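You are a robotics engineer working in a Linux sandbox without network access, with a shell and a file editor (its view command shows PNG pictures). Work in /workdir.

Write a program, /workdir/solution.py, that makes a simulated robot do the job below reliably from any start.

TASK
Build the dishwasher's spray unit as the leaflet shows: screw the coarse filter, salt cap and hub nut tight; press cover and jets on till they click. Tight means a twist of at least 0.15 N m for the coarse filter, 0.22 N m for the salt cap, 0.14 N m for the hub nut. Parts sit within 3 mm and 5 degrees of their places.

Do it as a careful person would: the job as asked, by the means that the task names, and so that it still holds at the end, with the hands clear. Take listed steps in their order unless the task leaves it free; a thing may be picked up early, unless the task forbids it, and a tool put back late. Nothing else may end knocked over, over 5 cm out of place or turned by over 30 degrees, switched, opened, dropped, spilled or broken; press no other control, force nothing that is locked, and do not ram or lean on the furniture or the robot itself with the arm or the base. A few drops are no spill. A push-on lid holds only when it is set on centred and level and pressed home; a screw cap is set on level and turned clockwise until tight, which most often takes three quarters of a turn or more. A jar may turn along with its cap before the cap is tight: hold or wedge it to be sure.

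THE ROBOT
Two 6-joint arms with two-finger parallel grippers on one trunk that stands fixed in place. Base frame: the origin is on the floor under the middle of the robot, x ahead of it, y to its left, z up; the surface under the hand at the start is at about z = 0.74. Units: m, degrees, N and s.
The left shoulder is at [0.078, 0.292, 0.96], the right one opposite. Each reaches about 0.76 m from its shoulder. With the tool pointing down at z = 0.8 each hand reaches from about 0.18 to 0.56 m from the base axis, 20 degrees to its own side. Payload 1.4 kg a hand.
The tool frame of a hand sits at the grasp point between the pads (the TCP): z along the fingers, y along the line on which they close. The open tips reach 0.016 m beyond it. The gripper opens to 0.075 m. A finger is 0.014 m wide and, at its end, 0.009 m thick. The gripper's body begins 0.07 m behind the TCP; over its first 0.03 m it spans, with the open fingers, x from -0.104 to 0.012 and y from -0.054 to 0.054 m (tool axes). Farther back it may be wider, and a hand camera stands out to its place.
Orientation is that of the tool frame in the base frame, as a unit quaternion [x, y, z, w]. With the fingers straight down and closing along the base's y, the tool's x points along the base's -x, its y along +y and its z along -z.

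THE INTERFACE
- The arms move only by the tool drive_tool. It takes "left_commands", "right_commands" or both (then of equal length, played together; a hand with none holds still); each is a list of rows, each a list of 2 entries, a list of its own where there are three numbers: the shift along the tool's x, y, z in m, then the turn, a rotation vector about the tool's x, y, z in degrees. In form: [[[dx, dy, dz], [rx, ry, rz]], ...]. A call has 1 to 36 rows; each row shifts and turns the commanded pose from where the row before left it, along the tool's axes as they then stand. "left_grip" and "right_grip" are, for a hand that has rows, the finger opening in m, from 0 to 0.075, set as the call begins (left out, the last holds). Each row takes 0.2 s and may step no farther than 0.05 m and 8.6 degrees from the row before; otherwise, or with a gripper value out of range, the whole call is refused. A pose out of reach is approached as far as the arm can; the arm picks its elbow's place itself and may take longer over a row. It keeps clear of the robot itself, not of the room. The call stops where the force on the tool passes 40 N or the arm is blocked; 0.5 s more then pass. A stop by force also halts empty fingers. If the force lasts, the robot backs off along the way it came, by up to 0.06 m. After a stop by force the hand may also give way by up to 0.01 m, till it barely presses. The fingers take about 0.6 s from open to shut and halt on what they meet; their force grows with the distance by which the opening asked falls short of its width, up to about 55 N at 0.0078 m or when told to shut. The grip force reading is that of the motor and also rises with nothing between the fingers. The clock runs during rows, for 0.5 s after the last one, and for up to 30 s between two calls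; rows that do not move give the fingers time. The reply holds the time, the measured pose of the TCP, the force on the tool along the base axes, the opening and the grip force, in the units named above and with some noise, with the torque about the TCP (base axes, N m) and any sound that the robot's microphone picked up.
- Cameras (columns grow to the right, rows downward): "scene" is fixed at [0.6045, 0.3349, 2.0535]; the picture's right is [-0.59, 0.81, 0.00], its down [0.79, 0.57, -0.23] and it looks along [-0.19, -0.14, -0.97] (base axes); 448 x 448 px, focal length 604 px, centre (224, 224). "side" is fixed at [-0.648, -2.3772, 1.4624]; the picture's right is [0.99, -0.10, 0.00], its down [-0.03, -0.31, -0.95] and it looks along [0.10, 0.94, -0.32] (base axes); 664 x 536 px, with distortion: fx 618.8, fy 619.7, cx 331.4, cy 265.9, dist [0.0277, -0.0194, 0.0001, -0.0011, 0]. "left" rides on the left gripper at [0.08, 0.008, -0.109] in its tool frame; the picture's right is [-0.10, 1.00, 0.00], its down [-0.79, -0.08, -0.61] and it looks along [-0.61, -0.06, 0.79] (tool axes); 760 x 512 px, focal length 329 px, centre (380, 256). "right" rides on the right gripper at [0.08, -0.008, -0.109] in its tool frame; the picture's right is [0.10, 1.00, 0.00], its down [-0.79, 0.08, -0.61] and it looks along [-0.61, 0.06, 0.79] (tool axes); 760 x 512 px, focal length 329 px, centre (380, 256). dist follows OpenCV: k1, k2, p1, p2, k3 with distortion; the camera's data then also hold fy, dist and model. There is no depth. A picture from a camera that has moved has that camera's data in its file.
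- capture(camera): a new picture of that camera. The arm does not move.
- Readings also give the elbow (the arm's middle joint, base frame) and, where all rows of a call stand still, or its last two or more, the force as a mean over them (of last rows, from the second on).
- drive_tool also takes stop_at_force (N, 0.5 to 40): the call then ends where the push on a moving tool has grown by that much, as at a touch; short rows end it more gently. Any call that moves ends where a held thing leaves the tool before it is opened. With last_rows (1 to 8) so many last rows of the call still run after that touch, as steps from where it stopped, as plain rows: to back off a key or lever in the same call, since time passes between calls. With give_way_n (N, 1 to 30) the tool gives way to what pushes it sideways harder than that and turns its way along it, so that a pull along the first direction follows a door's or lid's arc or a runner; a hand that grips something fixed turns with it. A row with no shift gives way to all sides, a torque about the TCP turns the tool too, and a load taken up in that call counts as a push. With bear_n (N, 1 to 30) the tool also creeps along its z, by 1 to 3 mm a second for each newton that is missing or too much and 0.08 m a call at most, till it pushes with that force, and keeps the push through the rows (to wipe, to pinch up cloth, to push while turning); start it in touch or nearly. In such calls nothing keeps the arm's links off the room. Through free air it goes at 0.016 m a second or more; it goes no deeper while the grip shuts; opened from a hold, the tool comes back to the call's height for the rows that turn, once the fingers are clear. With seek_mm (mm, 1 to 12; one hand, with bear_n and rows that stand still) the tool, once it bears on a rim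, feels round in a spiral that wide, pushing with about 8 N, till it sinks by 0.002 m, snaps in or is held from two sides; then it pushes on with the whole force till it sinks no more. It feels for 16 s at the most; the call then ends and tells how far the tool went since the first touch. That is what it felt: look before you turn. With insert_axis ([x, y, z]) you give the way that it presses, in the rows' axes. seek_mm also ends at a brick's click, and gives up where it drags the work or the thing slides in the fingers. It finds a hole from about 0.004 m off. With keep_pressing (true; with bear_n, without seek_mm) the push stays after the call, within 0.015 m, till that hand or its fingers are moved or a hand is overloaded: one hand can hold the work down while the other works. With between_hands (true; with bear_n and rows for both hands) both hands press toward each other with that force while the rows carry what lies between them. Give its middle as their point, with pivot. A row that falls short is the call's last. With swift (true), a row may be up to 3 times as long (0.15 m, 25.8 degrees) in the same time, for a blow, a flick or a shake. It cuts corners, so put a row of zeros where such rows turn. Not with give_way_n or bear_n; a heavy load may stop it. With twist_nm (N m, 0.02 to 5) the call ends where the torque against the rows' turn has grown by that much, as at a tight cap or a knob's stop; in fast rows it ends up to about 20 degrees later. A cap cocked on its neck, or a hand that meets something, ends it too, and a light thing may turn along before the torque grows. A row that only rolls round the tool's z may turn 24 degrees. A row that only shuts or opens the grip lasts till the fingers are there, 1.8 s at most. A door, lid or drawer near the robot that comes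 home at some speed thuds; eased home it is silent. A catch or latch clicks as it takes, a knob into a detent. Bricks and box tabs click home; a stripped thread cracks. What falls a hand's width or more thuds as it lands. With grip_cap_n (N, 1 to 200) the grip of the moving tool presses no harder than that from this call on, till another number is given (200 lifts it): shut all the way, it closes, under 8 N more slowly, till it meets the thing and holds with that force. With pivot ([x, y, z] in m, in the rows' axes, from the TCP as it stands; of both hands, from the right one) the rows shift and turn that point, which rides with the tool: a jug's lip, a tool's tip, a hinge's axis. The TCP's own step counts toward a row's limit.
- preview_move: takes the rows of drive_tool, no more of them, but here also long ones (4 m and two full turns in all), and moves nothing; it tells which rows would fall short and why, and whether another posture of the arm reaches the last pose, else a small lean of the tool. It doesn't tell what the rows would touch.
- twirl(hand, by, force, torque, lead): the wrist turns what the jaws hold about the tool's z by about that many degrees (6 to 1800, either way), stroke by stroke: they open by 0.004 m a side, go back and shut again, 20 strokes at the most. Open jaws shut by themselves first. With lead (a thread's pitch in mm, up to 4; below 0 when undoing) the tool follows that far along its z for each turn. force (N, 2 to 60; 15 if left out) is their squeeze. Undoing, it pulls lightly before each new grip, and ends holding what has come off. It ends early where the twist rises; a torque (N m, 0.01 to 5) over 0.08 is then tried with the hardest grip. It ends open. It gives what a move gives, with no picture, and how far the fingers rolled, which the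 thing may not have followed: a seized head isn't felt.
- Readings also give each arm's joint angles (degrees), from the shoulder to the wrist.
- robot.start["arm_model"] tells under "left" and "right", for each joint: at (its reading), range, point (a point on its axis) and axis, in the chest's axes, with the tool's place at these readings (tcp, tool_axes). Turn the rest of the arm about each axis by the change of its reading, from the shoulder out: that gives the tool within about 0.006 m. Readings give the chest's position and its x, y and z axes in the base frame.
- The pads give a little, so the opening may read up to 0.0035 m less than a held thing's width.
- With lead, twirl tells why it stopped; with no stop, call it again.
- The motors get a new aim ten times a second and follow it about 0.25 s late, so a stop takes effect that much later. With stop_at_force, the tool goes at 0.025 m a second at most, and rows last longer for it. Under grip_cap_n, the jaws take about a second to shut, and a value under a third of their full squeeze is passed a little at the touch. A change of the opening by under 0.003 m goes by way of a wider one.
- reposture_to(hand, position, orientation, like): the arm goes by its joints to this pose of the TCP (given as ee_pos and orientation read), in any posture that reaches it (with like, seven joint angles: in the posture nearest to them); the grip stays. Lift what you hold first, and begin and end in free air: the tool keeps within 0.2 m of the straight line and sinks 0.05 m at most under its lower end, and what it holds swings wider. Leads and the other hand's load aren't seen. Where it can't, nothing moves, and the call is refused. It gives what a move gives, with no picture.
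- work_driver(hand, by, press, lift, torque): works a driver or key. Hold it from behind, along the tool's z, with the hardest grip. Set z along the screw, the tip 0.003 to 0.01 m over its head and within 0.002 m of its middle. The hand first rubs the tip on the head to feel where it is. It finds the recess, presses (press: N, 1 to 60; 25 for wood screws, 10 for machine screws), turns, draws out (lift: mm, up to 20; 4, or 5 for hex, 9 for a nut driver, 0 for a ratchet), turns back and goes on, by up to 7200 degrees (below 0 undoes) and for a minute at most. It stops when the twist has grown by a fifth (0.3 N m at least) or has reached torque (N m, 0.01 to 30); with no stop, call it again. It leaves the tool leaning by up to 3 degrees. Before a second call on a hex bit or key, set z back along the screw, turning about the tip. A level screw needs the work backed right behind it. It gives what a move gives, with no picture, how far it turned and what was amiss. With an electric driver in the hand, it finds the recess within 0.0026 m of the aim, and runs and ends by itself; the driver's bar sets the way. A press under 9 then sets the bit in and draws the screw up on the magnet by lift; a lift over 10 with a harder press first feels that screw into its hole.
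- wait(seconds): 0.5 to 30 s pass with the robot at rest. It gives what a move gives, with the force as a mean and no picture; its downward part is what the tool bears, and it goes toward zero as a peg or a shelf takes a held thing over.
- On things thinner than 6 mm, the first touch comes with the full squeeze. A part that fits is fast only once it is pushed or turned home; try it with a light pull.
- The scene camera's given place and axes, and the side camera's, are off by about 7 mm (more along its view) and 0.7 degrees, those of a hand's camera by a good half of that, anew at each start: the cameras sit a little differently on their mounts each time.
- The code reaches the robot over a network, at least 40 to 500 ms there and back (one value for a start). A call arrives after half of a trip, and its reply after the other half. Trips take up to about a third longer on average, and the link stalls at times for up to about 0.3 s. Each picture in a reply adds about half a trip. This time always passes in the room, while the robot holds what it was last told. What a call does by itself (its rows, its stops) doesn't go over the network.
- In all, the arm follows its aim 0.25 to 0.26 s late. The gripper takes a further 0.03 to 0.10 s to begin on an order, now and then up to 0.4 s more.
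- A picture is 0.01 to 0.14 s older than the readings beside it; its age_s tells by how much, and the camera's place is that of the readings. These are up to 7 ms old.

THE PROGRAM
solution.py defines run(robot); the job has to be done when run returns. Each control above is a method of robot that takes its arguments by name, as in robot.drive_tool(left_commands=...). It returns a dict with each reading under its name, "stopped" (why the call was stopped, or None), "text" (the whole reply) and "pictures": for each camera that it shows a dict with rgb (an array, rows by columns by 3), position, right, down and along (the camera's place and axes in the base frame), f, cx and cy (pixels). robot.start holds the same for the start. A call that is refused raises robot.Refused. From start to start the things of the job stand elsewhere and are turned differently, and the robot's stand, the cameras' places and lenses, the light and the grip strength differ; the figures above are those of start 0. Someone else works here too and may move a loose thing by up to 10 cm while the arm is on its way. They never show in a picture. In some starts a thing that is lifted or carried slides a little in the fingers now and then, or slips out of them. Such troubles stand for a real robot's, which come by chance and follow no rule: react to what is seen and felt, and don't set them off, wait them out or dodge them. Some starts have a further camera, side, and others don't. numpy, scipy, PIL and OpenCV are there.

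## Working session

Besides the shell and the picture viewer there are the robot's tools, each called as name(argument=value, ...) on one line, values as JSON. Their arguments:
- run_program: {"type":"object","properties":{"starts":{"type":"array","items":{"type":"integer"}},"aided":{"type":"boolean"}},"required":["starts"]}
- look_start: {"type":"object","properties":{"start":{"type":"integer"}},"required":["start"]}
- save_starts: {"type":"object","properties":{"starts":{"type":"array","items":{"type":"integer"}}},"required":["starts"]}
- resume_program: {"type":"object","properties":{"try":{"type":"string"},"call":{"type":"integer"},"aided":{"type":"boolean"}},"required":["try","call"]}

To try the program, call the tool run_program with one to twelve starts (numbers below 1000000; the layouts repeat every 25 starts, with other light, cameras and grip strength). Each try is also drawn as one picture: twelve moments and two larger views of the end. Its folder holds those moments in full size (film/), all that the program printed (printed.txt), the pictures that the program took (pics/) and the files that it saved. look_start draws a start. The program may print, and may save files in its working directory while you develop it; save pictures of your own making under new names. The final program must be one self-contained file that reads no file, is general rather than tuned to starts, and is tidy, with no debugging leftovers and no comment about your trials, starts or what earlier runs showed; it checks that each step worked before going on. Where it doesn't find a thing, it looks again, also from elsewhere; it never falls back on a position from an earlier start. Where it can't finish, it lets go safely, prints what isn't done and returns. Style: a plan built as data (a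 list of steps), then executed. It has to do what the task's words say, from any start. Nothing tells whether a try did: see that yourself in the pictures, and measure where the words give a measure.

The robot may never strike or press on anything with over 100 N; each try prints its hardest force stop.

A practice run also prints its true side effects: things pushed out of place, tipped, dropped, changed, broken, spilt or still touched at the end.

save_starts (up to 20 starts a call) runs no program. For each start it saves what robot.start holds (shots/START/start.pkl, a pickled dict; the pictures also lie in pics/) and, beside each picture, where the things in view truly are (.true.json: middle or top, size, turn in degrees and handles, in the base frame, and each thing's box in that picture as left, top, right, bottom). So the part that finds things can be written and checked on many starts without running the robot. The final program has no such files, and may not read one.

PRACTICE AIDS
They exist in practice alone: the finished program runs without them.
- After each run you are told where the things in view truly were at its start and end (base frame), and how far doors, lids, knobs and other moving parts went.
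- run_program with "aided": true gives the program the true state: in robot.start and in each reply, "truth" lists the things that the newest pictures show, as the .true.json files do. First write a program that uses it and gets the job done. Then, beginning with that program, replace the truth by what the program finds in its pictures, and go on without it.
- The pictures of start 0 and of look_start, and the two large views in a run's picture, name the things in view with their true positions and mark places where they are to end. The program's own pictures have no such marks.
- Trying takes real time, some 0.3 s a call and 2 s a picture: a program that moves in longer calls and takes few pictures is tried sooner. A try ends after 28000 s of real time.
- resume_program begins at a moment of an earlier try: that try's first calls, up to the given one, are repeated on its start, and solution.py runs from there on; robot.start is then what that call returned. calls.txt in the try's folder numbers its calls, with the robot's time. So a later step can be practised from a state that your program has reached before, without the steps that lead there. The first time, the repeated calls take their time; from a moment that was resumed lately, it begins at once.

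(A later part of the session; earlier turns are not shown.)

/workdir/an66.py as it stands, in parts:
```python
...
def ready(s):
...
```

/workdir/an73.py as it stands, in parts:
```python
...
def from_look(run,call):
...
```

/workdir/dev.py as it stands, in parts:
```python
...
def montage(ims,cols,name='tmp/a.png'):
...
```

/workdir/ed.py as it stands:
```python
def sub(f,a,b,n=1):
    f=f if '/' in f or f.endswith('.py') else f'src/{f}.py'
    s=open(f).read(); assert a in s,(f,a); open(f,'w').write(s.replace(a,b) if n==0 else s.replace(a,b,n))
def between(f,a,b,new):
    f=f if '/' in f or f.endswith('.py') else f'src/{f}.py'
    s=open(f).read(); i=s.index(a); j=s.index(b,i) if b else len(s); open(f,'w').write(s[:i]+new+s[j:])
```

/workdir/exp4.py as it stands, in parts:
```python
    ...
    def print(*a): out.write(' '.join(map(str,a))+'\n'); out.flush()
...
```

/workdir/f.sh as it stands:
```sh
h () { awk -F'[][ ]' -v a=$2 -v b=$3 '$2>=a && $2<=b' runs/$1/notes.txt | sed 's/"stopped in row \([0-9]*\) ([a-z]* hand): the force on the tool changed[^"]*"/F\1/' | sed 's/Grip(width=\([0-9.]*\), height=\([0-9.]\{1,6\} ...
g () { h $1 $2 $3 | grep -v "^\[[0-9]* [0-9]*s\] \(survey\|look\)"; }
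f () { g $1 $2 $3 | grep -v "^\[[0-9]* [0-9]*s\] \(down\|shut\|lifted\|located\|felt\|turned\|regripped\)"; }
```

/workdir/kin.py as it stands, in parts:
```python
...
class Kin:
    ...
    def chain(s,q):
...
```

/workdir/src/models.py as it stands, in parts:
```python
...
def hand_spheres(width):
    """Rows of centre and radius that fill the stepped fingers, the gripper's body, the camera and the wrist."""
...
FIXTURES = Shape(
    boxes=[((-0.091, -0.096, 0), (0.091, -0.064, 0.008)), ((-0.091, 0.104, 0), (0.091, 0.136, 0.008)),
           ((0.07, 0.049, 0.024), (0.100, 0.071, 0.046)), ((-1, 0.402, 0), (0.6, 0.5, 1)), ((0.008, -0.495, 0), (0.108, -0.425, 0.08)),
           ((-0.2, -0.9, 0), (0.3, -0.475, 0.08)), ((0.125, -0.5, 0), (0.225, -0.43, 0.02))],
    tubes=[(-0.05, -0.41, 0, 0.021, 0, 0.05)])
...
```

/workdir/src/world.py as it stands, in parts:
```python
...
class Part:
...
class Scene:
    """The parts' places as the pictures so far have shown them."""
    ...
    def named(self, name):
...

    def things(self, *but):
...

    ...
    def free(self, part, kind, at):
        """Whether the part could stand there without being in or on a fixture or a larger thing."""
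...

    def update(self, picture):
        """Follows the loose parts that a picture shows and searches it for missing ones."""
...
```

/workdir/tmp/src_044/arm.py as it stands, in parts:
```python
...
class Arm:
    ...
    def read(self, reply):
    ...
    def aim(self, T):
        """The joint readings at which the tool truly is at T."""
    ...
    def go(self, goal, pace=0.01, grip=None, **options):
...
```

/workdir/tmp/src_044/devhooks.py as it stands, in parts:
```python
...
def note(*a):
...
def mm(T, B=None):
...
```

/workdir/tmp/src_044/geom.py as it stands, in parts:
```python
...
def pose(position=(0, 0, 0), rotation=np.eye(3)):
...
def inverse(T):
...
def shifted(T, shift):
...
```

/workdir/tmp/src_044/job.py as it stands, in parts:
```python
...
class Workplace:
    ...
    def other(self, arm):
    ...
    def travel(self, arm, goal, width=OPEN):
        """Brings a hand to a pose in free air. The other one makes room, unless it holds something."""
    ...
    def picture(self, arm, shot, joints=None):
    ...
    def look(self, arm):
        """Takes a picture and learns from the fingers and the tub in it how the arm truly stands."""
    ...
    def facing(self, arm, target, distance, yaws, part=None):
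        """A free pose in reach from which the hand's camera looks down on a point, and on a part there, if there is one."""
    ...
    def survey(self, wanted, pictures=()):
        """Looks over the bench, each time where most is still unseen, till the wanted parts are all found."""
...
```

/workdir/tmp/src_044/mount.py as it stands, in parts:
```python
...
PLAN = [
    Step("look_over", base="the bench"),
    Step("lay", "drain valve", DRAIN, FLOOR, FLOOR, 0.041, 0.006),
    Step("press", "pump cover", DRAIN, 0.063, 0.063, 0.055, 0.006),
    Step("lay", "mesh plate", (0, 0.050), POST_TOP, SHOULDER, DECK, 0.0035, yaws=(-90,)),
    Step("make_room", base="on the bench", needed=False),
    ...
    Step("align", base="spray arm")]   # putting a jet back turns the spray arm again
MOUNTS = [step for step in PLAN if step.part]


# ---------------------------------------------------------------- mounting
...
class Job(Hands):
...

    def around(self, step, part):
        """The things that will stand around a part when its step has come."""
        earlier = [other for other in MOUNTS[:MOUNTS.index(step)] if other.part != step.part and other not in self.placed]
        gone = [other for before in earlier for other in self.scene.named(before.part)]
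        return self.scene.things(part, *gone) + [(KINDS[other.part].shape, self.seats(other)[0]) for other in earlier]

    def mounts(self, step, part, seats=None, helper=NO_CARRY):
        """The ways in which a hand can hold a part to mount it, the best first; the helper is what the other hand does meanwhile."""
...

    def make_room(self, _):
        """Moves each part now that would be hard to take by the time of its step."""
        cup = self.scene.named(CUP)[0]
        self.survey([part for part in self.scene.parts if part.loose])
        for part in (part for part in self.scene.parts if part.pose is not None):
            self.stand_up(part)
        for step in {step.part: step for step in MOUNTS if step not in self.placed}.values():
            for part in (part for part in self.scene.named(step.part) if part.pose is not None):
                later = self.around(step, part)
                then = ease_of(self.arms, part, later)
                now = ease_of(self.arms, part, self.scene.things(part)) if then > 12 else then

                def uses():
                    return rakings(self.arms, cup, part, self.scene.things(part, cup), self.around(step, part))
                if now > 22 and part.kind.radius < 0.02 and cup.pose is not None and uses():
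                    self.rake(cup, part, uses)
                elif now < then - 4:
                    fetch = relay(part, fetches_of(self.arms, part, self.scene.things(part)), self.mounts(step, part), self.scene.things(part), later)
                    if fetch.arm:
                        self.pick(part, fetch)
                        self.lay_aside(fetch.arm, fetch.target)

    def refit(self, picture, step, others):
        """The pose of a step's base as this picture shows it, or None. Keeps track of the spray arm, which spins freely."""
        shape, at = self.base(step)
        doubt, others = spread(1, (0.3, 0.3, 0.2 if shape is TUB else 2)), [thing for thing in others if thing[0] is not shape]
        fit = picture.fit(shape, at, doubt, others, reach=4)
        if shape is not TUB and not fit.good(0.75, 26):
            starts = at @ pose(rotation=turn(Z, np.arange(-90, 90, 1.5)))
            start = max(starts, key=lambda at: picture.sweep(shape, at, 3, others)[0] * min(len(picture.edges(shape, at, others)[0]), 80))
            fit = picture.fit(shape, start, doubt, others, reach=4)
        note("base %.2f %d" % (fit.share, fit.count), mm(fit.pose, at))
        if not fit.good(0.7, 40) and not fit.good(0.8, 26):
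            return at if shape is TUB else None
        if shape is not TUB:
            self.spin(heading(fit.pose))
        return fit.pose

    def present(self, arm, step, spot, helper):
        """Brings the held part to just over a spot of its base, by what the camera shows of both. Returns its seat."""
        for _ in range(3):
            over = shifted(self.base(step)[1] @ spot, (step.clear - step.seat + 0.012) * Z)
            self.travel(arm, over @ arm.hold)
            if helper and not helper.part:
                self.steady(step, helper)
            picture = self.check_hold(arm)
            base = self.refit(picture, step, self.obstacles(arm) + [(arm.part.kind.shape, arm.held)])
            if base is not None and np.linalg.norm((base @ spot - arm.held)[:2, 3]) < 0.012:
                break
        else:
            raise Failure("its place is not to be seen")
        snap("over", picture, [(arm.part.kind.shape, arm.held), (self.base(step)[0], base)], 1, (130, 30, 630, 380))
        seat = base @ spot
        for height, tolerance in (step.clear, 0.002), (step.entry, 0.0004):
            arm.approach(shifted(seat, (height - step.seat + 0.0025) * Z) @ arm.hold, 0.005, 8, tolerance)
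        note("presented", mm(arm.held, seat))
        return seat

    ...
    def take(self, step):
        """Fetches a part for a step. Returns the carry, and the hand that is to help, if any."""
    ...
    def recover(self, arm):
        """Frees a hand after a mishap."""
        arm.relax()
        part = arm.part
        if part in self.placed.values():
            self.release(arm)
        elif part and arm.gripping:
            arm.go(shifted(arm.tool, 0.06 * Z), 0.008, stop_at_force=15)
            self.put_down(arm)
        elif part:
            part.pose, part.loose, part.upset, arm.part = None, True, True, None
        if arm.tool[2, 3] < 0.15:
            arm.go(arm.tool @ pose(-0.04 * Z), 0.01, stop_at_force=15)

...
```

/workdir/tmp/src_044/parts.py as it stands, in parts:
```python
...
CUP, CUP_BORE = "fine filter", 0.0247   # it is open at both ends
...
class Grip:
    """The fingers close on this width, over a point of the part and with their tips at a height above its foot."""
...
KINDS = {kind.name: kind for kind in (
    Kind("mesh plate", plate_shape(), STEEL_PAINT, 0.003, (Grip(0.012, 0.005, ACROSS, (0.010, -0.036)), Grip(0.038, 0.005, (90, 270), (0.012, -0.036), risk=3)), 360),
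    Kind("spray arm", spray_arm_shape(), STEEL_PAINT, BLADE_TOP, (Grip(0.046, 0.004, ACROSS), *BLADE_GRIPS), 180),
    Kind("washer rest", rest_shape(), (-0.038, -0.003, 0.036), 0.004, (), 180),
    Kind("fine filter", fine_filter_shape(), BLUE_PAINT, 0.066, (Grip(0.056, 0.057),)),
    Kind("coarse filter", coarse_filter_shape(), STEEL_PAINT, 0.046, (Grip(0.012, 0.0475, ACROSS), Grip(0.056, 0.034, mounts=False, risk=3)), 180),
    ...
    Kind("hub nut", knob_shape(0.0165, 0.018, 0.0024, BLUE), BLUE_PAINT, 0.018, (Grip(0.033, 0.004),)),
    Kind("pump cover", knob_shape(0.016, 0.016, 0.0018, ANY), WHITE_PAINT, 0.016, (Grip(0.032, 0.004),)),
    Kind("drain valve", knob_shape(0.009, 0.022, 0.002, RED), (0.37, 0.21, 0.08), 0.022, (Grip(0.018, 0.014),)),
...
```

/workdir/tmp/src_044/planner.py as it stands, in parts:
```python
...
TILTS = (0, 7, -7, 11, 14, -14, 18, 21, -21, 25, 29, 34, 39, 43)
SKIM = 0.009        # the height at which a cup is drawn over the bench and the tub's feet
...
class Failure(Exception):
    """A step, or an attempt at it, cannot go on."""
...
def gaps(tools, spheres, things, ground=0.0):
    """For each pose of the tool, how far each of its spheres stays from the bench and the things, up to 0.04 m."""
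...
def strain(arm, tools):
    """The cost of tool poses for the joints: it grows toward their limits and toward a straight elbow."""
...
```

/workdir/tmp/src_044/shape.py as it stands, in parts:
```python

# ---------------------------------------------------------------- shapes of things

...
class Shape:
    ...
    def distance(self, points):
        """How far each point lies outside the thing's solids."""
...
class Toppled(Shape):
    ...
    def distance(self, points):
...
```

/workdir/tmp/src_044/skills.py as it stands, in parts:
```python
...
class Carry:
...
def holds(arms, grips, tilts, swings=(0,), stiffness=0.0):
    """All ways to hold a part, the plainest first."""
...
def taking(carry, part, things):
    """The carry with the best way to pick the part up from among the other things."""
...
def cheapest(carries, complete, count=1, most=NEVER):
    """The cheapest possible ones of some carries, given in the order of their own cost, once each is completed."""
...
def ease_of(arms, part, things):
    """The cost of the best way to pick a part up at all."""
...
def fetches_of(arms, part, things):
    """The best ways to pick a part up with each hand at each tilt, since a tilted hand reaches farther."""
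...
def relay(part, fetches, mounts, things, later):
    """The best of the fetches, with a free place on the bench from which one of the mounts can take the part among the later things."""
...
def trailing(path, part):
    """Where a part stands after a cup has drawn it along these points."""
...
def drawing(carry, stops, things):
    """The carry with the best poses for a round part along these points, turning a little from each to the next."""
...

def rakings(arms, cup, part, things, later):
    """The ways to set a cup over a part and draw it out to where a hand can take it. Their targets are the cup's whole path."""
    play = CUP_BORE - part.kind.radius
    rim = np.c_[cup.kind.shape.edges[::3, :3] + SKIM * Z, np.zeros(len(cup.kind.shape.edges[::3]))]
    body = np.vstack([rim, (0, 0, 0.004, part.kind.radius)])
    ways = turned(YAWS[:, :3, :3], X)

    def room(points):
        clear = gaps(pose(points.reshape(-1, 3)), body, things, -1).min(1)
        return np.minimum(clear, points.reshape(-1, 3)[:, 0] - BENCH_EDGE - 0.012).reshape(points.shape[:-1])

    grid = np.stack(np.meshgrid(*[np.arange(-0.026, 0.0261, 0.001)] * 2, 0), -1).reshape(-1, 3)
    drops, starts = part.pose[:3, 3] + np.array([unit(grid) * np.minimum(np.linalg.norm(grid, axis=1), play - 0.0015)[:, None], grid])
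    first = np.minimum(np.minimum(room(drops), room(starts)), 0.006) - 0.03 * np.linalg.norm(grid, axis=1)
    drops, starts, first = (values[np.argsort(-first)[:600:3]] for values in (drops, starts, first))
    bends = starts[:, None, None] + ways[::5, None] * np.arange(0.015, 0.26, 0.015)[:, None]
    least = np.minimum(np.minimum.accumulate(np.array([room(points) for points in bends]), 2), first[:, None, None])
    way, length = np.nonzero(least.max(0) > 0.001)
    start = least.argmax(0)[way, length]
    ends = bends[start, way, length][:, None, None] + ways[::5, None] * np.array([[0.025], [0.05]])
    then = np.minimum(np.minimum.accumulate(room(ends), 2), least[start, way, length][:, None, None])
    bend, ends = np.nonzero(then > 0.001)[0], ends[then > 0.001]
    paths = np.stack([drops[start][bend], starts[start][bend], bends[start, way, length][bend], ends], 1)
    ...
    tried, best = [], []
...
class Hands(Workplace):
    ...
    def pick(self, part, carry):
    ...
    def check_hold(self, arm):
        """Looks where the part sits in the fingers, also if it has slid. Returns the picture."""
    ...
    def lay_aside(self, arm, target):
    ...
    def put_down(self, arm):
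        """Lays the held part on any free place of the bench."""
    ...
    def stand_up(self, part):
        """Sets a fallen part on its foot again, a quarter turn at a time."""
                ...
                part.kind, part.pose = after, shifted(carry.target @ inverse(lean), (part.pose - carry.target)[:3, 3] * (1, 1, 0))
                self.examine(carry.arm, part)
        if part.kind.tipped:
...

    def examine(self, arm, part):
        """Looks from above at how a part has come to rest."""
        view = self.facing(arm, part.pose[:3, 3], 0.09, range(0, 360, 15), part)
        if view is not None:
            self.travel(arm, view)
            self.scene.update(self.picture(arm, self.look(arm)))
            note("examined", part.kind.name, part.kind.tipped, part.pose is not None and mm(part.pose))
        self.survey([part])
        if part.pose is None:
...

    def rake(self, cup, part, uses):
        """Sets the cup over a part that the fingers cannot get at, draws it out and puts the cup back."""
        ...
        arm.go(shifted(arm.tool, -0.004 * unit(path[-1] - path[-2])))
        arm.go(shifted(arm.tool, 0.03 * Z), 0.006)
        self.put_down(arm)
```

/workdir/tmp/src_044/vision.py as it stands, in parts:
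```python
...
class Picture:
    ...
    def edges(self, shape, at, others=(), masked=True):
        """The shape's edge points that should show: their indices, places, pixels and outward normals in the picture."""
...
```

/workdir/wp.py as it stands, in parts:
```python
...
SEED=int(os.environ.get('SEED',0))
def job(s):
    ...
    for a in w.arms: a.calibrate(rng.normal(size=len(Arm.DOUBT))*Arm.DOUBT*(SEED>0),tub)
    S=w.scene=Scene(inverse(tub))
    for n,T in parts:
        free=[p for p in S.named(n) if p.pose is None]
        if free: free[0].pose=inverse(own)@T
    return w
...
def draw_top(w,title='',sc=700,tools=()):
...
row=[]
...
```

View /workdir/tmp/a.png

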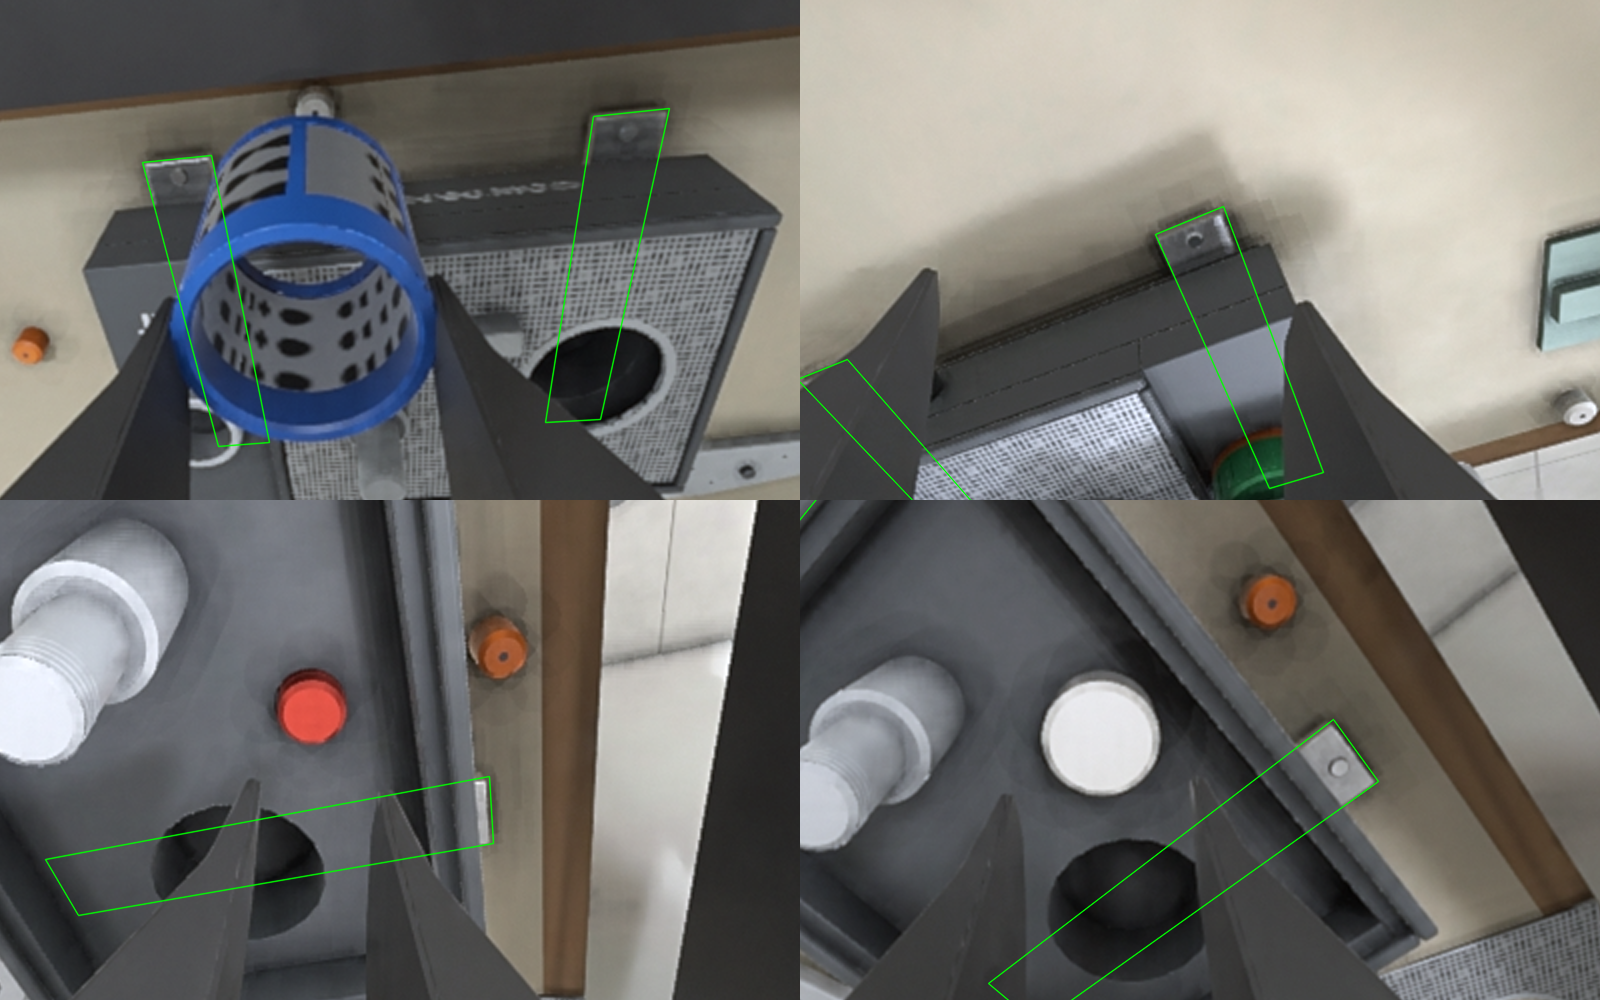

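```bash
cd /workdir; cat > tmp/e.py <<'E'
from ed import *
between('skills','    ends = bends[start, way, length]','# ------','''    ends = bends[start, way, length][:, None, None] + ways[::5, None] * np.array([[0.025], [0.05], [0.075]])
    then = np.minimum(np.minimum.accumulate(room(ends), 2), least[start, way, length][:, None, None])
    bend, ends = np.nonzero(then > 0.001)[0], ends[then > 0.001]
    paths = np.stack([drops[start][bend], starts[start][bend], bends[start, way, length][bend], ends], 1)
    return paths[np.argsort(20 * np.linalg.norm(np.diff(paths, axis=1), axis=2).sum(1) - 600 * then[then > 0.001] - 100 * room(ends))]


def rakings(arms, cup, part, things, later):
    """The ways to set a cup over a part and draw it out to where a hand can take it. Their targets are the cup's whole path."""
    tried, best = [], []
    for path in furrows(cup, part, things):
        end = trailing(path, part)
        if len(tried) > 120 or best and best[0].cost < 14:
            break
        if all(np.linalg.norm(end[:3, 3] - other) > 0.015 for other in tried):
            tried.append(end[:3, 3])
            most = best[0].cost - 3 if best else 60
            takes = cheapest(holds(arms, part.kind.grips, (0, -7, 14, -14, 21, 34)), lambda carry: taking(carry, Part(part.kind, end), later), most=min(most, 20))
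            if takes:
                drawn = np.vstack([np.linspace(a, b, int(np.linalg.norm(b - a) / 0.022) + 2)[1:] for a, b in zip(path, path[1:])])
                over_feet = FIXTURES.distance(drawn).min() < cup.kind.radius + 0.008
                stops = np.vstack([path[0] + np.outer((0.11, 0.06, 0.015, 0), Z), drawn]) + (SKIM if over_feet else SKIM / 2) * Z
                carries = [replace(carry, cost=carry.cost + takes[0].cost) for carry in holds(arms, cup.kind.grips, TILTS)]
                best = cheapest(carries, lambda carry: drawing(carry, stops, things), 8, most) or best
    return best


''')
sub('skills','''def rakings(arms, cup, part, things, later):
    """The ways to set a cup over a part and draw it out to where a hand can take it. Their targets are the cup's whole path."""
    play''','''def furrows(cup, part, things):
    """The free paths of a cup that is set over a part, shifted a little and drawn along two legs. The short and roomy ones come first."""
    play''')
sub('skills','''        view = self.facing(arm, part.pose[:3, 3], 0.09, range(0, 360, 15), part)
        if view is not None:
            self.travel(arm, view)
            self.scene.update(self.picture(arm, self.look(arm)))
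            note("examined", part.kind.name, part.kind.tipped, part.pose is not None and mm(part.pose))
''','''        for arm, distance in product((self.busy, self.other(self.busy)), (0.09, 0.15)):
            view = self.facing(arm, part.pose[:3, 3], distance, range(0, 360, 15), part)
            if view is not None:
                self.travel(arm, view)
                self.scene.update(self.picture(arm, self.look(arm)))
                note("examined", part.kind.name, part.kind.tipped, part.pose is not None and mm(part.pose))
                break
''')
sub('skills','def examine(self, arm, part)','def examine(self, part)')
sub('skills','self.examine(carry.arm, part)','self.examine(part)')
sub('skills','''        self.put_down(arm)
''' if False else '''        arm.go(shifted(arm.tool, 0.03 * Z), 0.006)
        self.put_down(arm)''','''        arm.go(shifted(arm.tool, 0.03 * Z), 0.006)
        self.put_down(arm)
        self.examine(part)
        if np.linalg.norm((part.pose - trailing(path, part))[:2, 3]) > 0.012:
            raise Failure("it has not come along with the cup")''')
sub('skills','''        self.check_hold(arm)
        for place in carry.target[1:]:''','''        self.check_hold(arm)
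        part.upset = True
        for place in carry.target[1:]:''')
sub('mount','DRAIN, 0.063, 0.063, 0.055, 0.006)','DRAIN, 0.063, 0.063, 0.055, 0.004)')
sub('parts','0.016, (Grip(0.032, 0.004),))','0.016, (Grip(0.032, 0.006),))')
E
python3 tmp/e.py 2>&1 || python3 -c "exec(open('tmp/e.py').read())"; grep -n "def distance" -A22 src/shape.py; python3 an73.py 044_start160 179 | grep -A4 -- "-126"; python3 an73.py 044_start154 294 | grep -A4 -- "jet"
```

```text
93:    def distance(self, points):
94-        """How far each point lies outside the thing's solids."""
95-        points, nearest = np.ascontiguousarray(points.T), np.inf
96-        for low, high in self.boxes:
97-            beyond = np.maximum(low[:, None] - points, points - high[:, None])
98-            nearest = np.minimum(nearest, np.sqrt(np.sum(np.maximum(beyond, 0) ** 2, 0)) + np.minimum(beyond.max(0), 0))
99-        for x, y, _, radius, low, high in self.tubes:
100-            side = np.sqrt((points[0] - x) ** 2 + (points[1] - y) ** 2) - radius
101-            end = np.maximum(low - points[2], points[2] - high)
102-            outside = np.sqrt(np.maximum(side, 0) ** 2 + np.maximum(end, 0) ** 2)
103-            nearest = np.minimum(nearest, outside + np.minimum(np.maximum(side, end), 0))
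104-        return nearest
105-
106-
107-class Toppled(Shape):
108-    """A shape in another posture."""
109-
110-    def __init__(self, shape, stance):
111-        super().__init__([np.sort(apply(stance, shape.bounds), 0)])
112-        directions = shape.edges[:, 3:12].reshape(-1, 3) @ stance[:3, :3].T
113-        self.edges = np.c_[apply(stance, shape.edges[:, :3]), directions.reshape(-1, 9), shape.edges[:, 12:]]
114-        self.upright, self.back = shape, inverse(stance)
115-
--
119:    def distance(self, points):
120-        return self.upright.distance(apply(self.back, points))
orange jet [-126.8   39.     0. ]
  ease 1000.0 1000.0
  rakes 0 3s
orange jet [ -85.5 -127.7    0. ]
  ease 5.4900040379339865 5.619021843872038
orange jet [   4.5 -183.7    0. ]
  ease 2.101630156321242 2.2850254854061274
orange jet [-97.3  54.7   0. ]
  ease 1000.0 1000.0
  rakes 0 3s
white jet [ -98.6 -232.7    0. ]
  ease 11.154665392554168 6.4977361415548875
white jet [-106.7  -15.3    0. ]
  ease 1000.0 1000.0
  rakes 0 3s
```

```bash
cd /workdir; python3 - <<'E'
from ed import *
sub('skills','cup.kind.shape.edges[::3, :3] + SKIM * Z,','cup.kind.shape.edges[::3, :3] + 1.5 * SKIM * Z,')
E
python3 an73.py 044_start160 179 | grep -A4 -- "-126" & python3 an73.py 044_start154 294 | grep -A4 -- "jet"; wait
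```

```text
orange jet [   4.5 -183.7    0. ]
  ease 2.101630156321242 2.2850254854061274
orange jet [-97.3  54.7   0. ]
  ease 1000.0 1000.0
  rakes 7 4s
    left 5.154118835495995 [[-108, 55, 0], [-108, 55, 0], [-108, 76, 0], [-108, 97, 0], [-108, 118, 0], [-108, 139, 0], [-108, 160, 0], [-99, 176, -12], [-90, 192, 0], [-80, 208, 0], [-71, 225, 0]]
    left 5.6886478449371065 [[-108, 55, 0], [-108, 55, 0], [-108, 76, 0], [-108, 97, 0], [-108, 118, 0], [-108, 139, 0], [-108, 160, 0], [-99, 176, 0], [-90, 192, 12], [-80, 208, 12], [-71, 225, 12]]
white jet [ -98.6 -232.7    0. ]
  ease 11.154665392554168 6.4977361415548875
white jet [-106.7  -15.3    0. ]
  ease 1000.0 1000.0
  rakes 8 3s
    right 6.455052436911245 [[-109, -15, 0], [-109, -15, 0], [-109, -36, 12], [-109, -57, 12], [-109, -78, 12], [-109, -99, 12], [-109, -120, 12], [-100, -135, 12], [-92, -149, 12], [-84, -164, 12]]
    left 6.482401152576183 [[-109, -15, 0], [-109, -15, 0], [-109, -36, 12], [-109, -57, 12], [-109, -78, 12], [-109, -99, 12], [-109, -120, 12], [-100, -135, 12], [-92, -149, 12], [-84, -164, 12]]
orange jet [-126.8   39.     0. ]
  ease 1000.0 1000.0
  rakes 3 17s
    left 22.99442556371114 [[-112, 39, 0], [-111, 39, 0], [-111, 59, 0], [-111, 79, 0], [-111, 99, 0], [-111, 119, 0], [-111, 139, 0], [-111, 159, 12], [-101, 175, 24], [-92, 191, 24], [-83, 208, 24], [-73, 224, 24]]
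    left 28.423898143738 [[-112, 39, 0], [-111, 39, 0], [-111, 59, 0], [-111, 79, 0], [-111, 99, 0], [-111, 119, 0], [-111, 139, 0], [-111, 159, 12], [-101, 175, 24], [-92, 191, 24], [-83, 208, 24], [-73, 224, 24]]
```

```bash
cd /workdir; cat > tmp/x.py <<'E'
from an73 import *
w=from_look('044_start160',179); cup=w.scene.named(CUP)[0]; p=w.scene.named('orange jet')[0]; step=[t for t in MOUNTS if t.part==p.kind.name][-1]
later=w.around(step,p); things=w.scene.things(p,cup)
for c in rakings(w.arms,cup,p,things,later)[:2]:
    sp=hand_spheres(c.grip.opening); g=gaps(c.target@c.hold,sp,things); print(c.cost,mm(c.hold))
    for T,gg,s in zip(c.target,g,strain(c.arm,c.target@c.hold)): print(mm(T),'%.1f'%(gg.min()*1000),sp[gg.argmin()]*1000,'%.1f'%s,c.arm.aim(T@c.hold).round())
print(c.arm.chain.limits.T)
E
python3 -c "exec(open('tmp/x.py').read())"
```

```text
22.99442556371114 [ -2.1   0.   74.    0.  169.    0. ]
[-111.6   39.   119.     0.     0.     0. ] 40.0 [  82.  -10. -104.   20.] 0.3 [ 47. -10. 123.  61.  95.  50.]
[-111.6   39.    69.     0.     0.     0. ] 24.6 [ 3.2  37.74 11.5   4.5 ] 0.2 [ 47.  -6. 132.  48.  95.  50.]
[-111.6   39.    24.     0.     0.     0. ] 13.3 [  4.5   53.54 -39.     7.  ] 0.2 [ 47.  -1. 139.  36.  95.  50.]
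[-111.6   39.     9.     0.     0.     0. ] 10.4 [  4.5   53.54 -39.     7.  ] 0.2 [ 47.   1. 141.  32.  95.  50.]
[-110.8   39.     9.     0.     0.     0. ] 9.8 [-27.    38.04   1.     4.8 ] 0.2 [ 47.   1. 141.  32.  95.  50.]
[-110.8   59.     9.     0.     0.     0. ] 9.8 [-27.    38.04   1.     4.8 ] 0.2 [ 44.  -2. 144.  32.  95.  46.]
[-110.8   79.     9.     0.     0.     0. ] 9.8 [-27.    38.04   1.     4.8 ] 0.2 [ 40.  -5. 147.  31.  94.  42.]
[-110.8   99.     9.     0.     0.     0. ] 9.8 [-27.    38.04   1.     4.8 ] 0.3 [ 35.  -8. 150.  31.  93.  38.]
[-110.8  119.     9.     0.     0.     0. ] 9.8 [-27.   -38.04   1.     4.8 ] 0.3 [ 30. -11. 152.  31.  93.  33.]
[-110.8  139.     9.     0.     0.     0. ] 1.2 [  82.   10. -104.   20.] 0.3 [ 24. -14. 154.  32.  92.  27.]
[-110.8  159.     9.     0.     0.    12. ] -0.0 [  4.5   53.54 -39.     7.  ] 0.3 [ 17. -16. 155.  33.  93.  32.]
[-101.4  175.2    9.     0.     0.    24. ] -0.4 [  4.5   53.54 -39.     7.  ] 0.3 [ 11. -14. 155.  33.  94.  37.]
[-92.  191.4   9.    0.    0.   24. ] 4.8 [  3.2  -37.74  11.5    4.5 ] 0.3 [  5. -13. 153.  32.  93.  31.]
[-82.6 207.7   9.    0.    0.   24. ] 5.1 [  82.   10. -104.   20.] 0.2 [ -1. -10. 152.  31.  92.  26.]
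[-73.3 223.9   9.    0.    0.   24. ] 5.8 [  84.    0. -126.   24.] 0.2 [ -6.  -8. 150.  30.  91.  21.]
28.423898143738 [ -1.3   0.   73.7   0.  173.    0. ]
[-111.6   39.   119.     0.     0.     0. ] 40.0 [  82.  -10. -104.   20.] 0.3 [ 45.  -7. 121.  62.  92.  48.]
[-111.6   39.    69.     0.     0.     0. ] 24.4 [ 3.2  37.74 11.5   4.5 ] 0.2 [ 45.  -4. 130.  50.  92.  48.]
[-111.6   39.    24.     0.     0.     0. ] 16.5 [  4.5   53.54 -39.     7.  ] 0.2 [ 45.   2. 137.  38.  92.  48.]
[-111.6   39.     9.     0.     0.     0. ] 8.6 [-27.    38.04   1.     4.8 ] 0.2 [ 45.   4. 139.  34.  92.  48.]
[-110.8   39.     9.     0.     0.     0. ] 7.9 [-27.    38.04   1.     4.8 ] 0.2 [ 45.   4. 138.  34.  92.  48.]
[-110.8   59.     9.     0.     0.     0. ] 7.9 [-27.    38.04   1.     4.8 ] 0.2 [ 42.   1. 142.  34.  92.  44.]
[-110.8   79.     9.     0.     0.     0. ] 7.9 [-27.    38.04   1.     4.8 ] 0.2 [ 38.  -2. 144.  34.  91.  41.]
[-110.8   99.     9.     0.     0.     0. ] 7.9 [-27.    38.04   1.     4.8 ] 0.2 [ 33.  -4. 147.  33.  91.  36.]
[-110.8  119.     9.     0.     0.     0. ] 7.9 [-27.   -38.04   1.     4.8 ] 0.2 [ 28.  -7. 149.  34.  90.  31.]
[-110.8  139.     9.     0.     0.     0. ] 4.8 [  82.   10. -104.   20.] 0.2 [ 23.  -9. 151.  34.  90.  26.]
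[-110.8  159.     9.     0.     0.    12. ] 1.8 [-27.   -38.04   1.     4.8 ] 0.3 [ 15. -11. 153.  35.  91.  30.]
[-101.4  175.2    9.     0.     0.    24. ] -0.9 [-18.   -38.04   1.     4.8 ] 0.3 [  8. -10. 152.  35.  91.  35.]
[-92.  191.4   9.    0.    0.   24. ] 4.7 [  3.   -38.04   1.     4.8 ] 0.2 [  3.  -8. 151.  34.  91.  30.]
[-82.6 207.7   9.    0.    0.   24. ] 9.3 [  82.   10. -104.   20.] 0.2 [ -2.  -6. 149.  33.  90.  25.]
[-73.3 223.9   9.    0.    0.   24. ] 11.6 [  84.    0. -126.   24.] 0.2 [ -7.  -4. 147.  33.  90.  20.]
[[-148.  -88.   25.  -88.    2. -118.]
 [ 173.  118.  175.   88.  178.  118.]]
```

```bash
cd /workdir; cat > tmp/e.py <<'E'
from ed import *
between('mount','    def make_room(self, _):','    def refit(','''    def waiting(self):
        """The parts that are known to stand loose, in the order of their steps."""
        return [part for name in LAST_MOUNT for part in self.scene.named(name) if part.loose and part.pose is not None]

    def make_room(self, _):
        """Moves each part now that would be hard to take by the time of its step."""
        self.survey([part for part in self.scene.parts if part.loose])
        for part in self.waiting():
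            self.stand_up(part)
        for part in self.waiting():
            then = ease_of(self.arms, part, self.around(LAST_MOUNT[part.kind.name], part))
            now = ease_of(self.arms, part, self.scene.things(part)) if then > 12 else then
            if not (now > 22 and self.draw_out(part)) and now < then - 4:
                self.set_aside(part)

    def set_aside(self, part, reserved=()):
        """Moves a part, if that can be done, to where it will be easy to take."""
        step, things = LAST_MOUNT[part.kind.name], self.scene.things(part)
        fetch = relay(part, fetches_of(self.arms, part, things), self.mounts(step, part), [*things, *reserved], self.around(step, part))
        if fetch.arm:
            self.pick(part, fetch)
            self.lay_aside(fetch.arm, fetch.target)

    def draw_out(self, part):
        """Rakes a small part out of a narrow place, first clearing the way of its like if that helps. Returns whether it could."""
        cup, small = self.scene.named(CUP)[0], [other for other in self.waiting() if other.kind.radius < 0.02 and other.kind.face > 0.007]

        def uses(*gone):
            return rakings(self.arms, cup, part, self.scene.things(part, cup, *gone), self.around(LAST_MOUNT[part.kind.name], part, *gone))
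        if part not in small or cup.pose is None:
            return False
        ways = uses()
        if not ways or ways[0].cost > 15:
            trail = [(cup.kind.shape, at) for way in uses(*small)[:1] for at in way.target]
            for other in small:
                if other is not part and gaps(other.pose[None], other.kind.spheres, trail, -1).min() < 0.015:
                    self.set_aside(other, trail)
            ways = uses()
        if ways:
            self.rake(cup, part, uses)
        return bool(ways)

''')
sub('mount','''MOUNTS = [step for step in PLAN if step.part]
''','''MOUNTS = [step for step in PLAN if step.part]
LAST_MOUNT = {step.part: step for step in MOUNTS}
''')
sub('mount','''    def around(self, step, part):
        """The things that will stand around a part when its step has come."""''','''    def around(self, step, *parts):
        """The things that will stand around some parts when this step has come."""''')
sub('mount','self.scene.things(part, *gone) + [(KINDS','self.scene.things(*parts, *gone) + [(KINDS')
E
python3 -c "exec(open('tmp/e.py').read())"; cat > tmp/x.py <<'E'
from an73 import *
import wp
for run,c in (('044_start160',179),('044_start154',294)):
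    w=from_look(run,c); t=time.process_time(); wp.row.clear(); w.make_room(None); print(run,'%.0fs'%(time.process_time()-t),wp.row,[(p.kind.name,mm(p.pose)[:2]) for p in w.waiting() if 'jet' in p.kind.name])
E
python3 -c "exec(open('tmp/x.py').read())"
```

```text
044_start160 55s ['>orange:l8', '>fine:l5', "RAKE [-127.   39.] [[-112, 39, 0], [-111, 39, 0], [-82, -143, 36], [-67, -151, 48], 'L5'] "] [('orange jet', array([ -81.9, -142.7])), ('orange jet', array([  89., -200.])), ('white jet', array([  79.5, -293.1])), ('white jet', array([  68.2, -140.7]))]
044_start154 20s ['>fine:r12', '>fine:l6', "RAKE [-97.  55.] [[-108, 55, 0], [-108, 55, 0], [-80, 208, 0], [-71, 225, 0], 'L6'] ", '>fine:l8', "RAKE [-107.  -15.] [[-109, -15, 0], [-109, -15, 0], [-92, -149, 12], [-84, -164, 12], 'L8'] "] [('orange jet', array([   4.5, -183.7])), ('orange jet', array([-79.1, 210.2])), ('white jet', array([ -98.6, -232.7])), ('white jet', array([ -92. , -149.1]))]
```

```bash
cd /workdir; python3 - <<'E'
from ed import *
sub('mount','return [part for name in LAST_MOUNT for part in self.scene.named(name) if part.loose and part.pose is not None]','return (part for name in LAST_MOUNT for part in self.scene.named(name) if part.loose and part.pose is not None)')
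sub('wp.py',"        if free: free[0].pose=inverse(own)@T","        if free: free[0].pose=shifted(inverse(own)@T,rng.normal(size=3)*(.0012,.0012,0)*(SEED>0))")
sub('wp.py',"    S=w.scene=Scene(inverse(tub))","    S=w.scene=Scene(shifted(inverse(tub),rng.normal(size=3)*(.0012,.0012,0)*(SEED>0)))")
E
(SEED=1 timeout 280 python3 wp.py 10 0 6 20 5 > tmp/w1.txt 2>&1 &  SEED=2 timeout 280 python3 wp.py 20 5 6 0 10 > tmp/w2.txt 2>&1; wait); cat tmp/w1.txt tmp/w2.txt
```

```text
10 60s >pump:r12 >mesh:l31 mesh:L24t34 [ >orange:l9 >fine:l10 RAKE [-127.   40.] [[-112, 40, 0], [-112, 40, 0], [-95, -154, 24], [-86, -168, 24], 'L10']  ] >coarse:r9 salt:R4t10 hub:R5t10 >orange:r9 >white:r7
0 23s >mesh:l11 [ >fine:l8 RAKE [-93.  43.] [[-108, 44, -36], [-108, 44, -36], [-80, 212, -36], [-70, 228, -36], 'L8']  ] >coarse:l9t29 >salt:r10 salt:L3s150 >orange:r9 white:R10
6 24s mesh:L26 [ >fine:l14 RAKE [-102.   56.] [[-108, 56, 0], [-108, 56, 0], [-80, 209, 24], [-71, 226, 24], 'L14']  ] >coarse:r8 salt:R4t10 white:L10
20 43s >pump:r5 >mesh:l12 [ >fine:l19t29 >fine:l13 RAKE [ 89. -32.] [[104, -32, 12], [105, -32, 12], [146, -8, 12], [135, -14, 12], 'L13']  ] coarse:L6t10 >salt:r12t34 salt:L4s150 >spray:l14P >hub:r6 orange:L11 white:R15
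5 25s >pump:l20r-15 [ >orange:r81a3 ] >fine:r12t29 coarse:L6t10 salt:R4t10 hub:L10t20 >white:l9 >white:r6
20 25s >mesh:l11 [ >fine:l14t29 RAKE [ 90. -31.] [[105, -31, 12], [106, -31, 12], [151, -20, 12], [157, -30, 12], 'L14t29']  ] coarse:L6t10 >salt:r11t29 salt:L4s150 >spray:l13P >hub:r6 white:R14
5 27s >pump:l18r-15 [ >orange:r58 ] >fine:r10 coarse:L10t20 salt:R4t10 >hub:r6 >white:l10 >white:r6
6 18s [ >fine:l12 RAKE [-101.   55.] [[-108, 55, 0], [-108, 55, 0], [-80, 209, 24], [-70, 225, 24], 'L12']  ] >coarse:r8 salt:R4t10 white:L10
0 28s >mesh:l11 [ >fine:l9 RAKE [-93.  44.] [[-108, 44, -36], [-108, 44, -36], [-80, 212, -36], [-70, 229, -36], 'L9']  ] >coarse:l10t34 salt:R12t20s150 >spray:l10 >orange:r9 white:R10
10 54s >pump:r12 [ >orange:l9 >fine:l12 RAKE [-128.   38.] [[-113, 38, 0], [-112, 38, 0], [-96, -156, 12], [-87, -171, 12], 'L12']  ] >coarse:r9 salt:R4t10 hub:R6t10 >orange:r9 >white:r7
```

```bash
cd /workdir; . f.sh; grep -n "=====\|FAIL\|rake\|STOP\|blocked" runs/044_start155/notes.txt | sed 's/Grip(width=\([0-9.]*\), height=\([0-9.]\{1,6\}\)[0-9]*.*xy=\(([^)]*)\).*roll=\([-0-9]*\)[^)]*)/w\1 h\2 \3 r\4/' | cut -c1-170; cat > tmp/x.py <<'E'
from an66 import *
w,cup=ready(5); montage([draw_top(w,'5',1100)],1); print(mm(w.scene.fixed[3][1]))
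for p in w.waiting(): print(p.kind.name,mm(p.pose)[:2],'%.0f'%ease_of(w.arms,p,w.scene.things(p)),'%.0f'%ease_of(w.arms,p,w.around(LAST_MOUNT[p.kind.name],p)))
E
python3 -c "exec(open('tmp/x.py').read())"
```

```text
11:[29 75s] ===== drain valve 4.8 left w0.018 h0.014 (0, 0) r0 tilt 0 0 [ -27.5 -204.2    0.     0.    -0.  -144. ] [-36.  40.  44.]
27:[65 140s] ===== pump cover 21.8 left w0.032 h0.0070 (0, 0) r-15 tilt 0 0 [ 99.   18.5   0.   -0.    0.  -24. ] [-103. -180.    0.]
37:[100 201s] ===== pump cover 4.6 left w0.032 h0.004 (0, 0) r0 tilt 0 0 [-105.  -178.1    0.     0.     0.   -60. ] [-36.  40.  58.]
51:[136 250s] ===== mesh plate 5.1 left w0.012 h0.005 (0.01, -0.036) r0 tilt 0 0 [ -7.9 258.2   0.   -0.   -0.   98.3] [ 0. 50. 78.]
66:[164 308s] ===== orange jet 53.8 right w0.016 h0.004 (0.003, 0) r0 tilt 0 0 [-83.2  48.3   0.   -0.   -0.  180. ] [ -91. -260.    0.]
75:[194 379s] ===== fine filter 9.4 right w0.056 h0.057 (0, 0) r0 tilt 14 0 [ 222.3 -215.9    0.     0.    -0.  -102. ] [ -91. -180.    0.]
84:[220 432s] ===== fine filter 3.2 left w0.056 h0.057 (0, 0) r0 tilt 0 0 [ -92.7 -180.     0.     0.     0.   -53.6] [ 0. 95. 23.]
100:[257 491s] ===== coarse filter 9.6 left w0.012 h0.0475 (0, 0) r0 tilt 20 195 [174.5 -33.5   0.    0.   -0.    2.9] [ 0. 95. 48.]
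122:[302 576s] ===== salt seal 3.0 right w0.052 h0.0005 (0, 0) r0 tilt 0 0 [  44.6 -208.4   14.    -0.    -0.   -18. ] [  0. -78.  78.]
138:[340 636s] ===== salt cap 4.2 right w0.052 h0.005 (0, 0) r0 tilt 10 195 [ 163.5 -366.5    0.    -0.    -0.     6. ] [  0. -78.  83.]
165:[404 774s] ===== bearing washer 4.7 right w0.034 h0.0005 (0, 0) r0 tilt 10 0 [  62.2 -283.6   14.     0.     0.   -42. ] [  0.   0. 101.]
181:[440 839s] ===== spray arm 2.8 left w0.046 h0.004 (0, 0) r0 tilt 0 0 [178.  207.8   0.    0.   -0.   83.4] [  0.   0. 107.]
197:[470 894s] ===== hub nut 6.0 right w0.033 h0.004 (0, 0) r0 tilt 0 0 [ -32.6 -318.3    0.    -0.     0.    18. ] [-103. -180.    0.]
206:[501 946s] ===== hub nut 3.1 left w0.033 h0.004 (0, 0) r0 tilt 0 195 [-103.1 -180.9    0.     0.     0.   -59.8] [  0.   0. 123.]
257:[620 1266s] ===== orange jet 6.7 left w0.016 h0.004 (0, 0) r0 tilt 10 0 [ -25.3 -151.8    0.     0.     0.  -156. ] [ -1. 130. 120.]
277:[682 1373s] ===== orange jet 2.5 right w0.016 h0.004 (0, 0) r0 tilt 0 0 [ -92.  -259.9    0.     0.     0.    42.3] [   0. -130.  120.]
299:[742 1469s] ===== white jet 10.5 left w0.016 h0.003 (0, 0) r0 tilt 14 0 [177.5 -98.8   0.    0.   -0.   90. ] [-111. -220.    0.]
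305:[759 1506s] blocked 0.016489818069444842 [-10.9   9.6   3.7   0.9   1.8   0.3] [ 177.4  -91.2   23.9  120.1 -119.    11.9] [-1.7, 1.0, 0.7]
306:[759 1506s] FAILURE press white jet the fingers met something beside it 
308:[760 1508s] ===== white jet 10.6 right w0.016 h0.003 (0, 0) r0 tilt 25 0 [ 188.3 -103.5    0.     0.    -0.    36. ] [ -51. -240.    0.]
309:[761 1516s] STOP stopped in row 24 (left hand): the arm was blocked; the commanded pose is now the measured one
310:[761 1516s] FAILURE press white jet the left hand was stopped on its way: stopped in row 24 (left hand): the arm was blocked; the commanded pose is now the measured o
312:[761 1516s] ===== white jet 10.8 left w0.016 h0.003 (0, 0) r0 tilt 25 0 [ 188.3 -103.5    0.     0.     0.   -54. ] [ -51. -240.    0.]
321:[793 1568s] ===== white jet 3.1 right w0.016 h0.003 (0, 0) r0 tilt 0 0 [ -48.9 -241.9    0.     0.     0.    17.8] [ -0. -72. 120.]
340:[846 1653s] ===== white jet 6.7 right w0.016 h0.003 (0, 0) r0 tilt 0 0 [  71.3 -342.5    0.     0.     0.    12. ] [ -71. -200.    0.]
349:[874 1705s] ===== white jet 3.0 left w0.016 h0.003 (0, 0) r0 tilt 0 0 [ -71.1 -201.2    0.     0.     0.   -53.7] [ -1.  72. 120.]
[-360. -135. -740.    0.    0.    0.]
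fine filter [ 219. -213.] 6 6
coarse filter [173. -35.] 5 5
salt seal [  43. -207.] 1 1
salt cap [ 162. -361.] 2 2
bearing washer [  61. -279.] 2 2
spray arm [178. 207.] 2 2
hub nut [ -34. -314.] 2 2
orange jet [ -26. -151.] 2 5
orange jet [-83.  47.] 55 1000
white jet [178. -99.] 6 5
white jet [  70. -338.] 2 2
```

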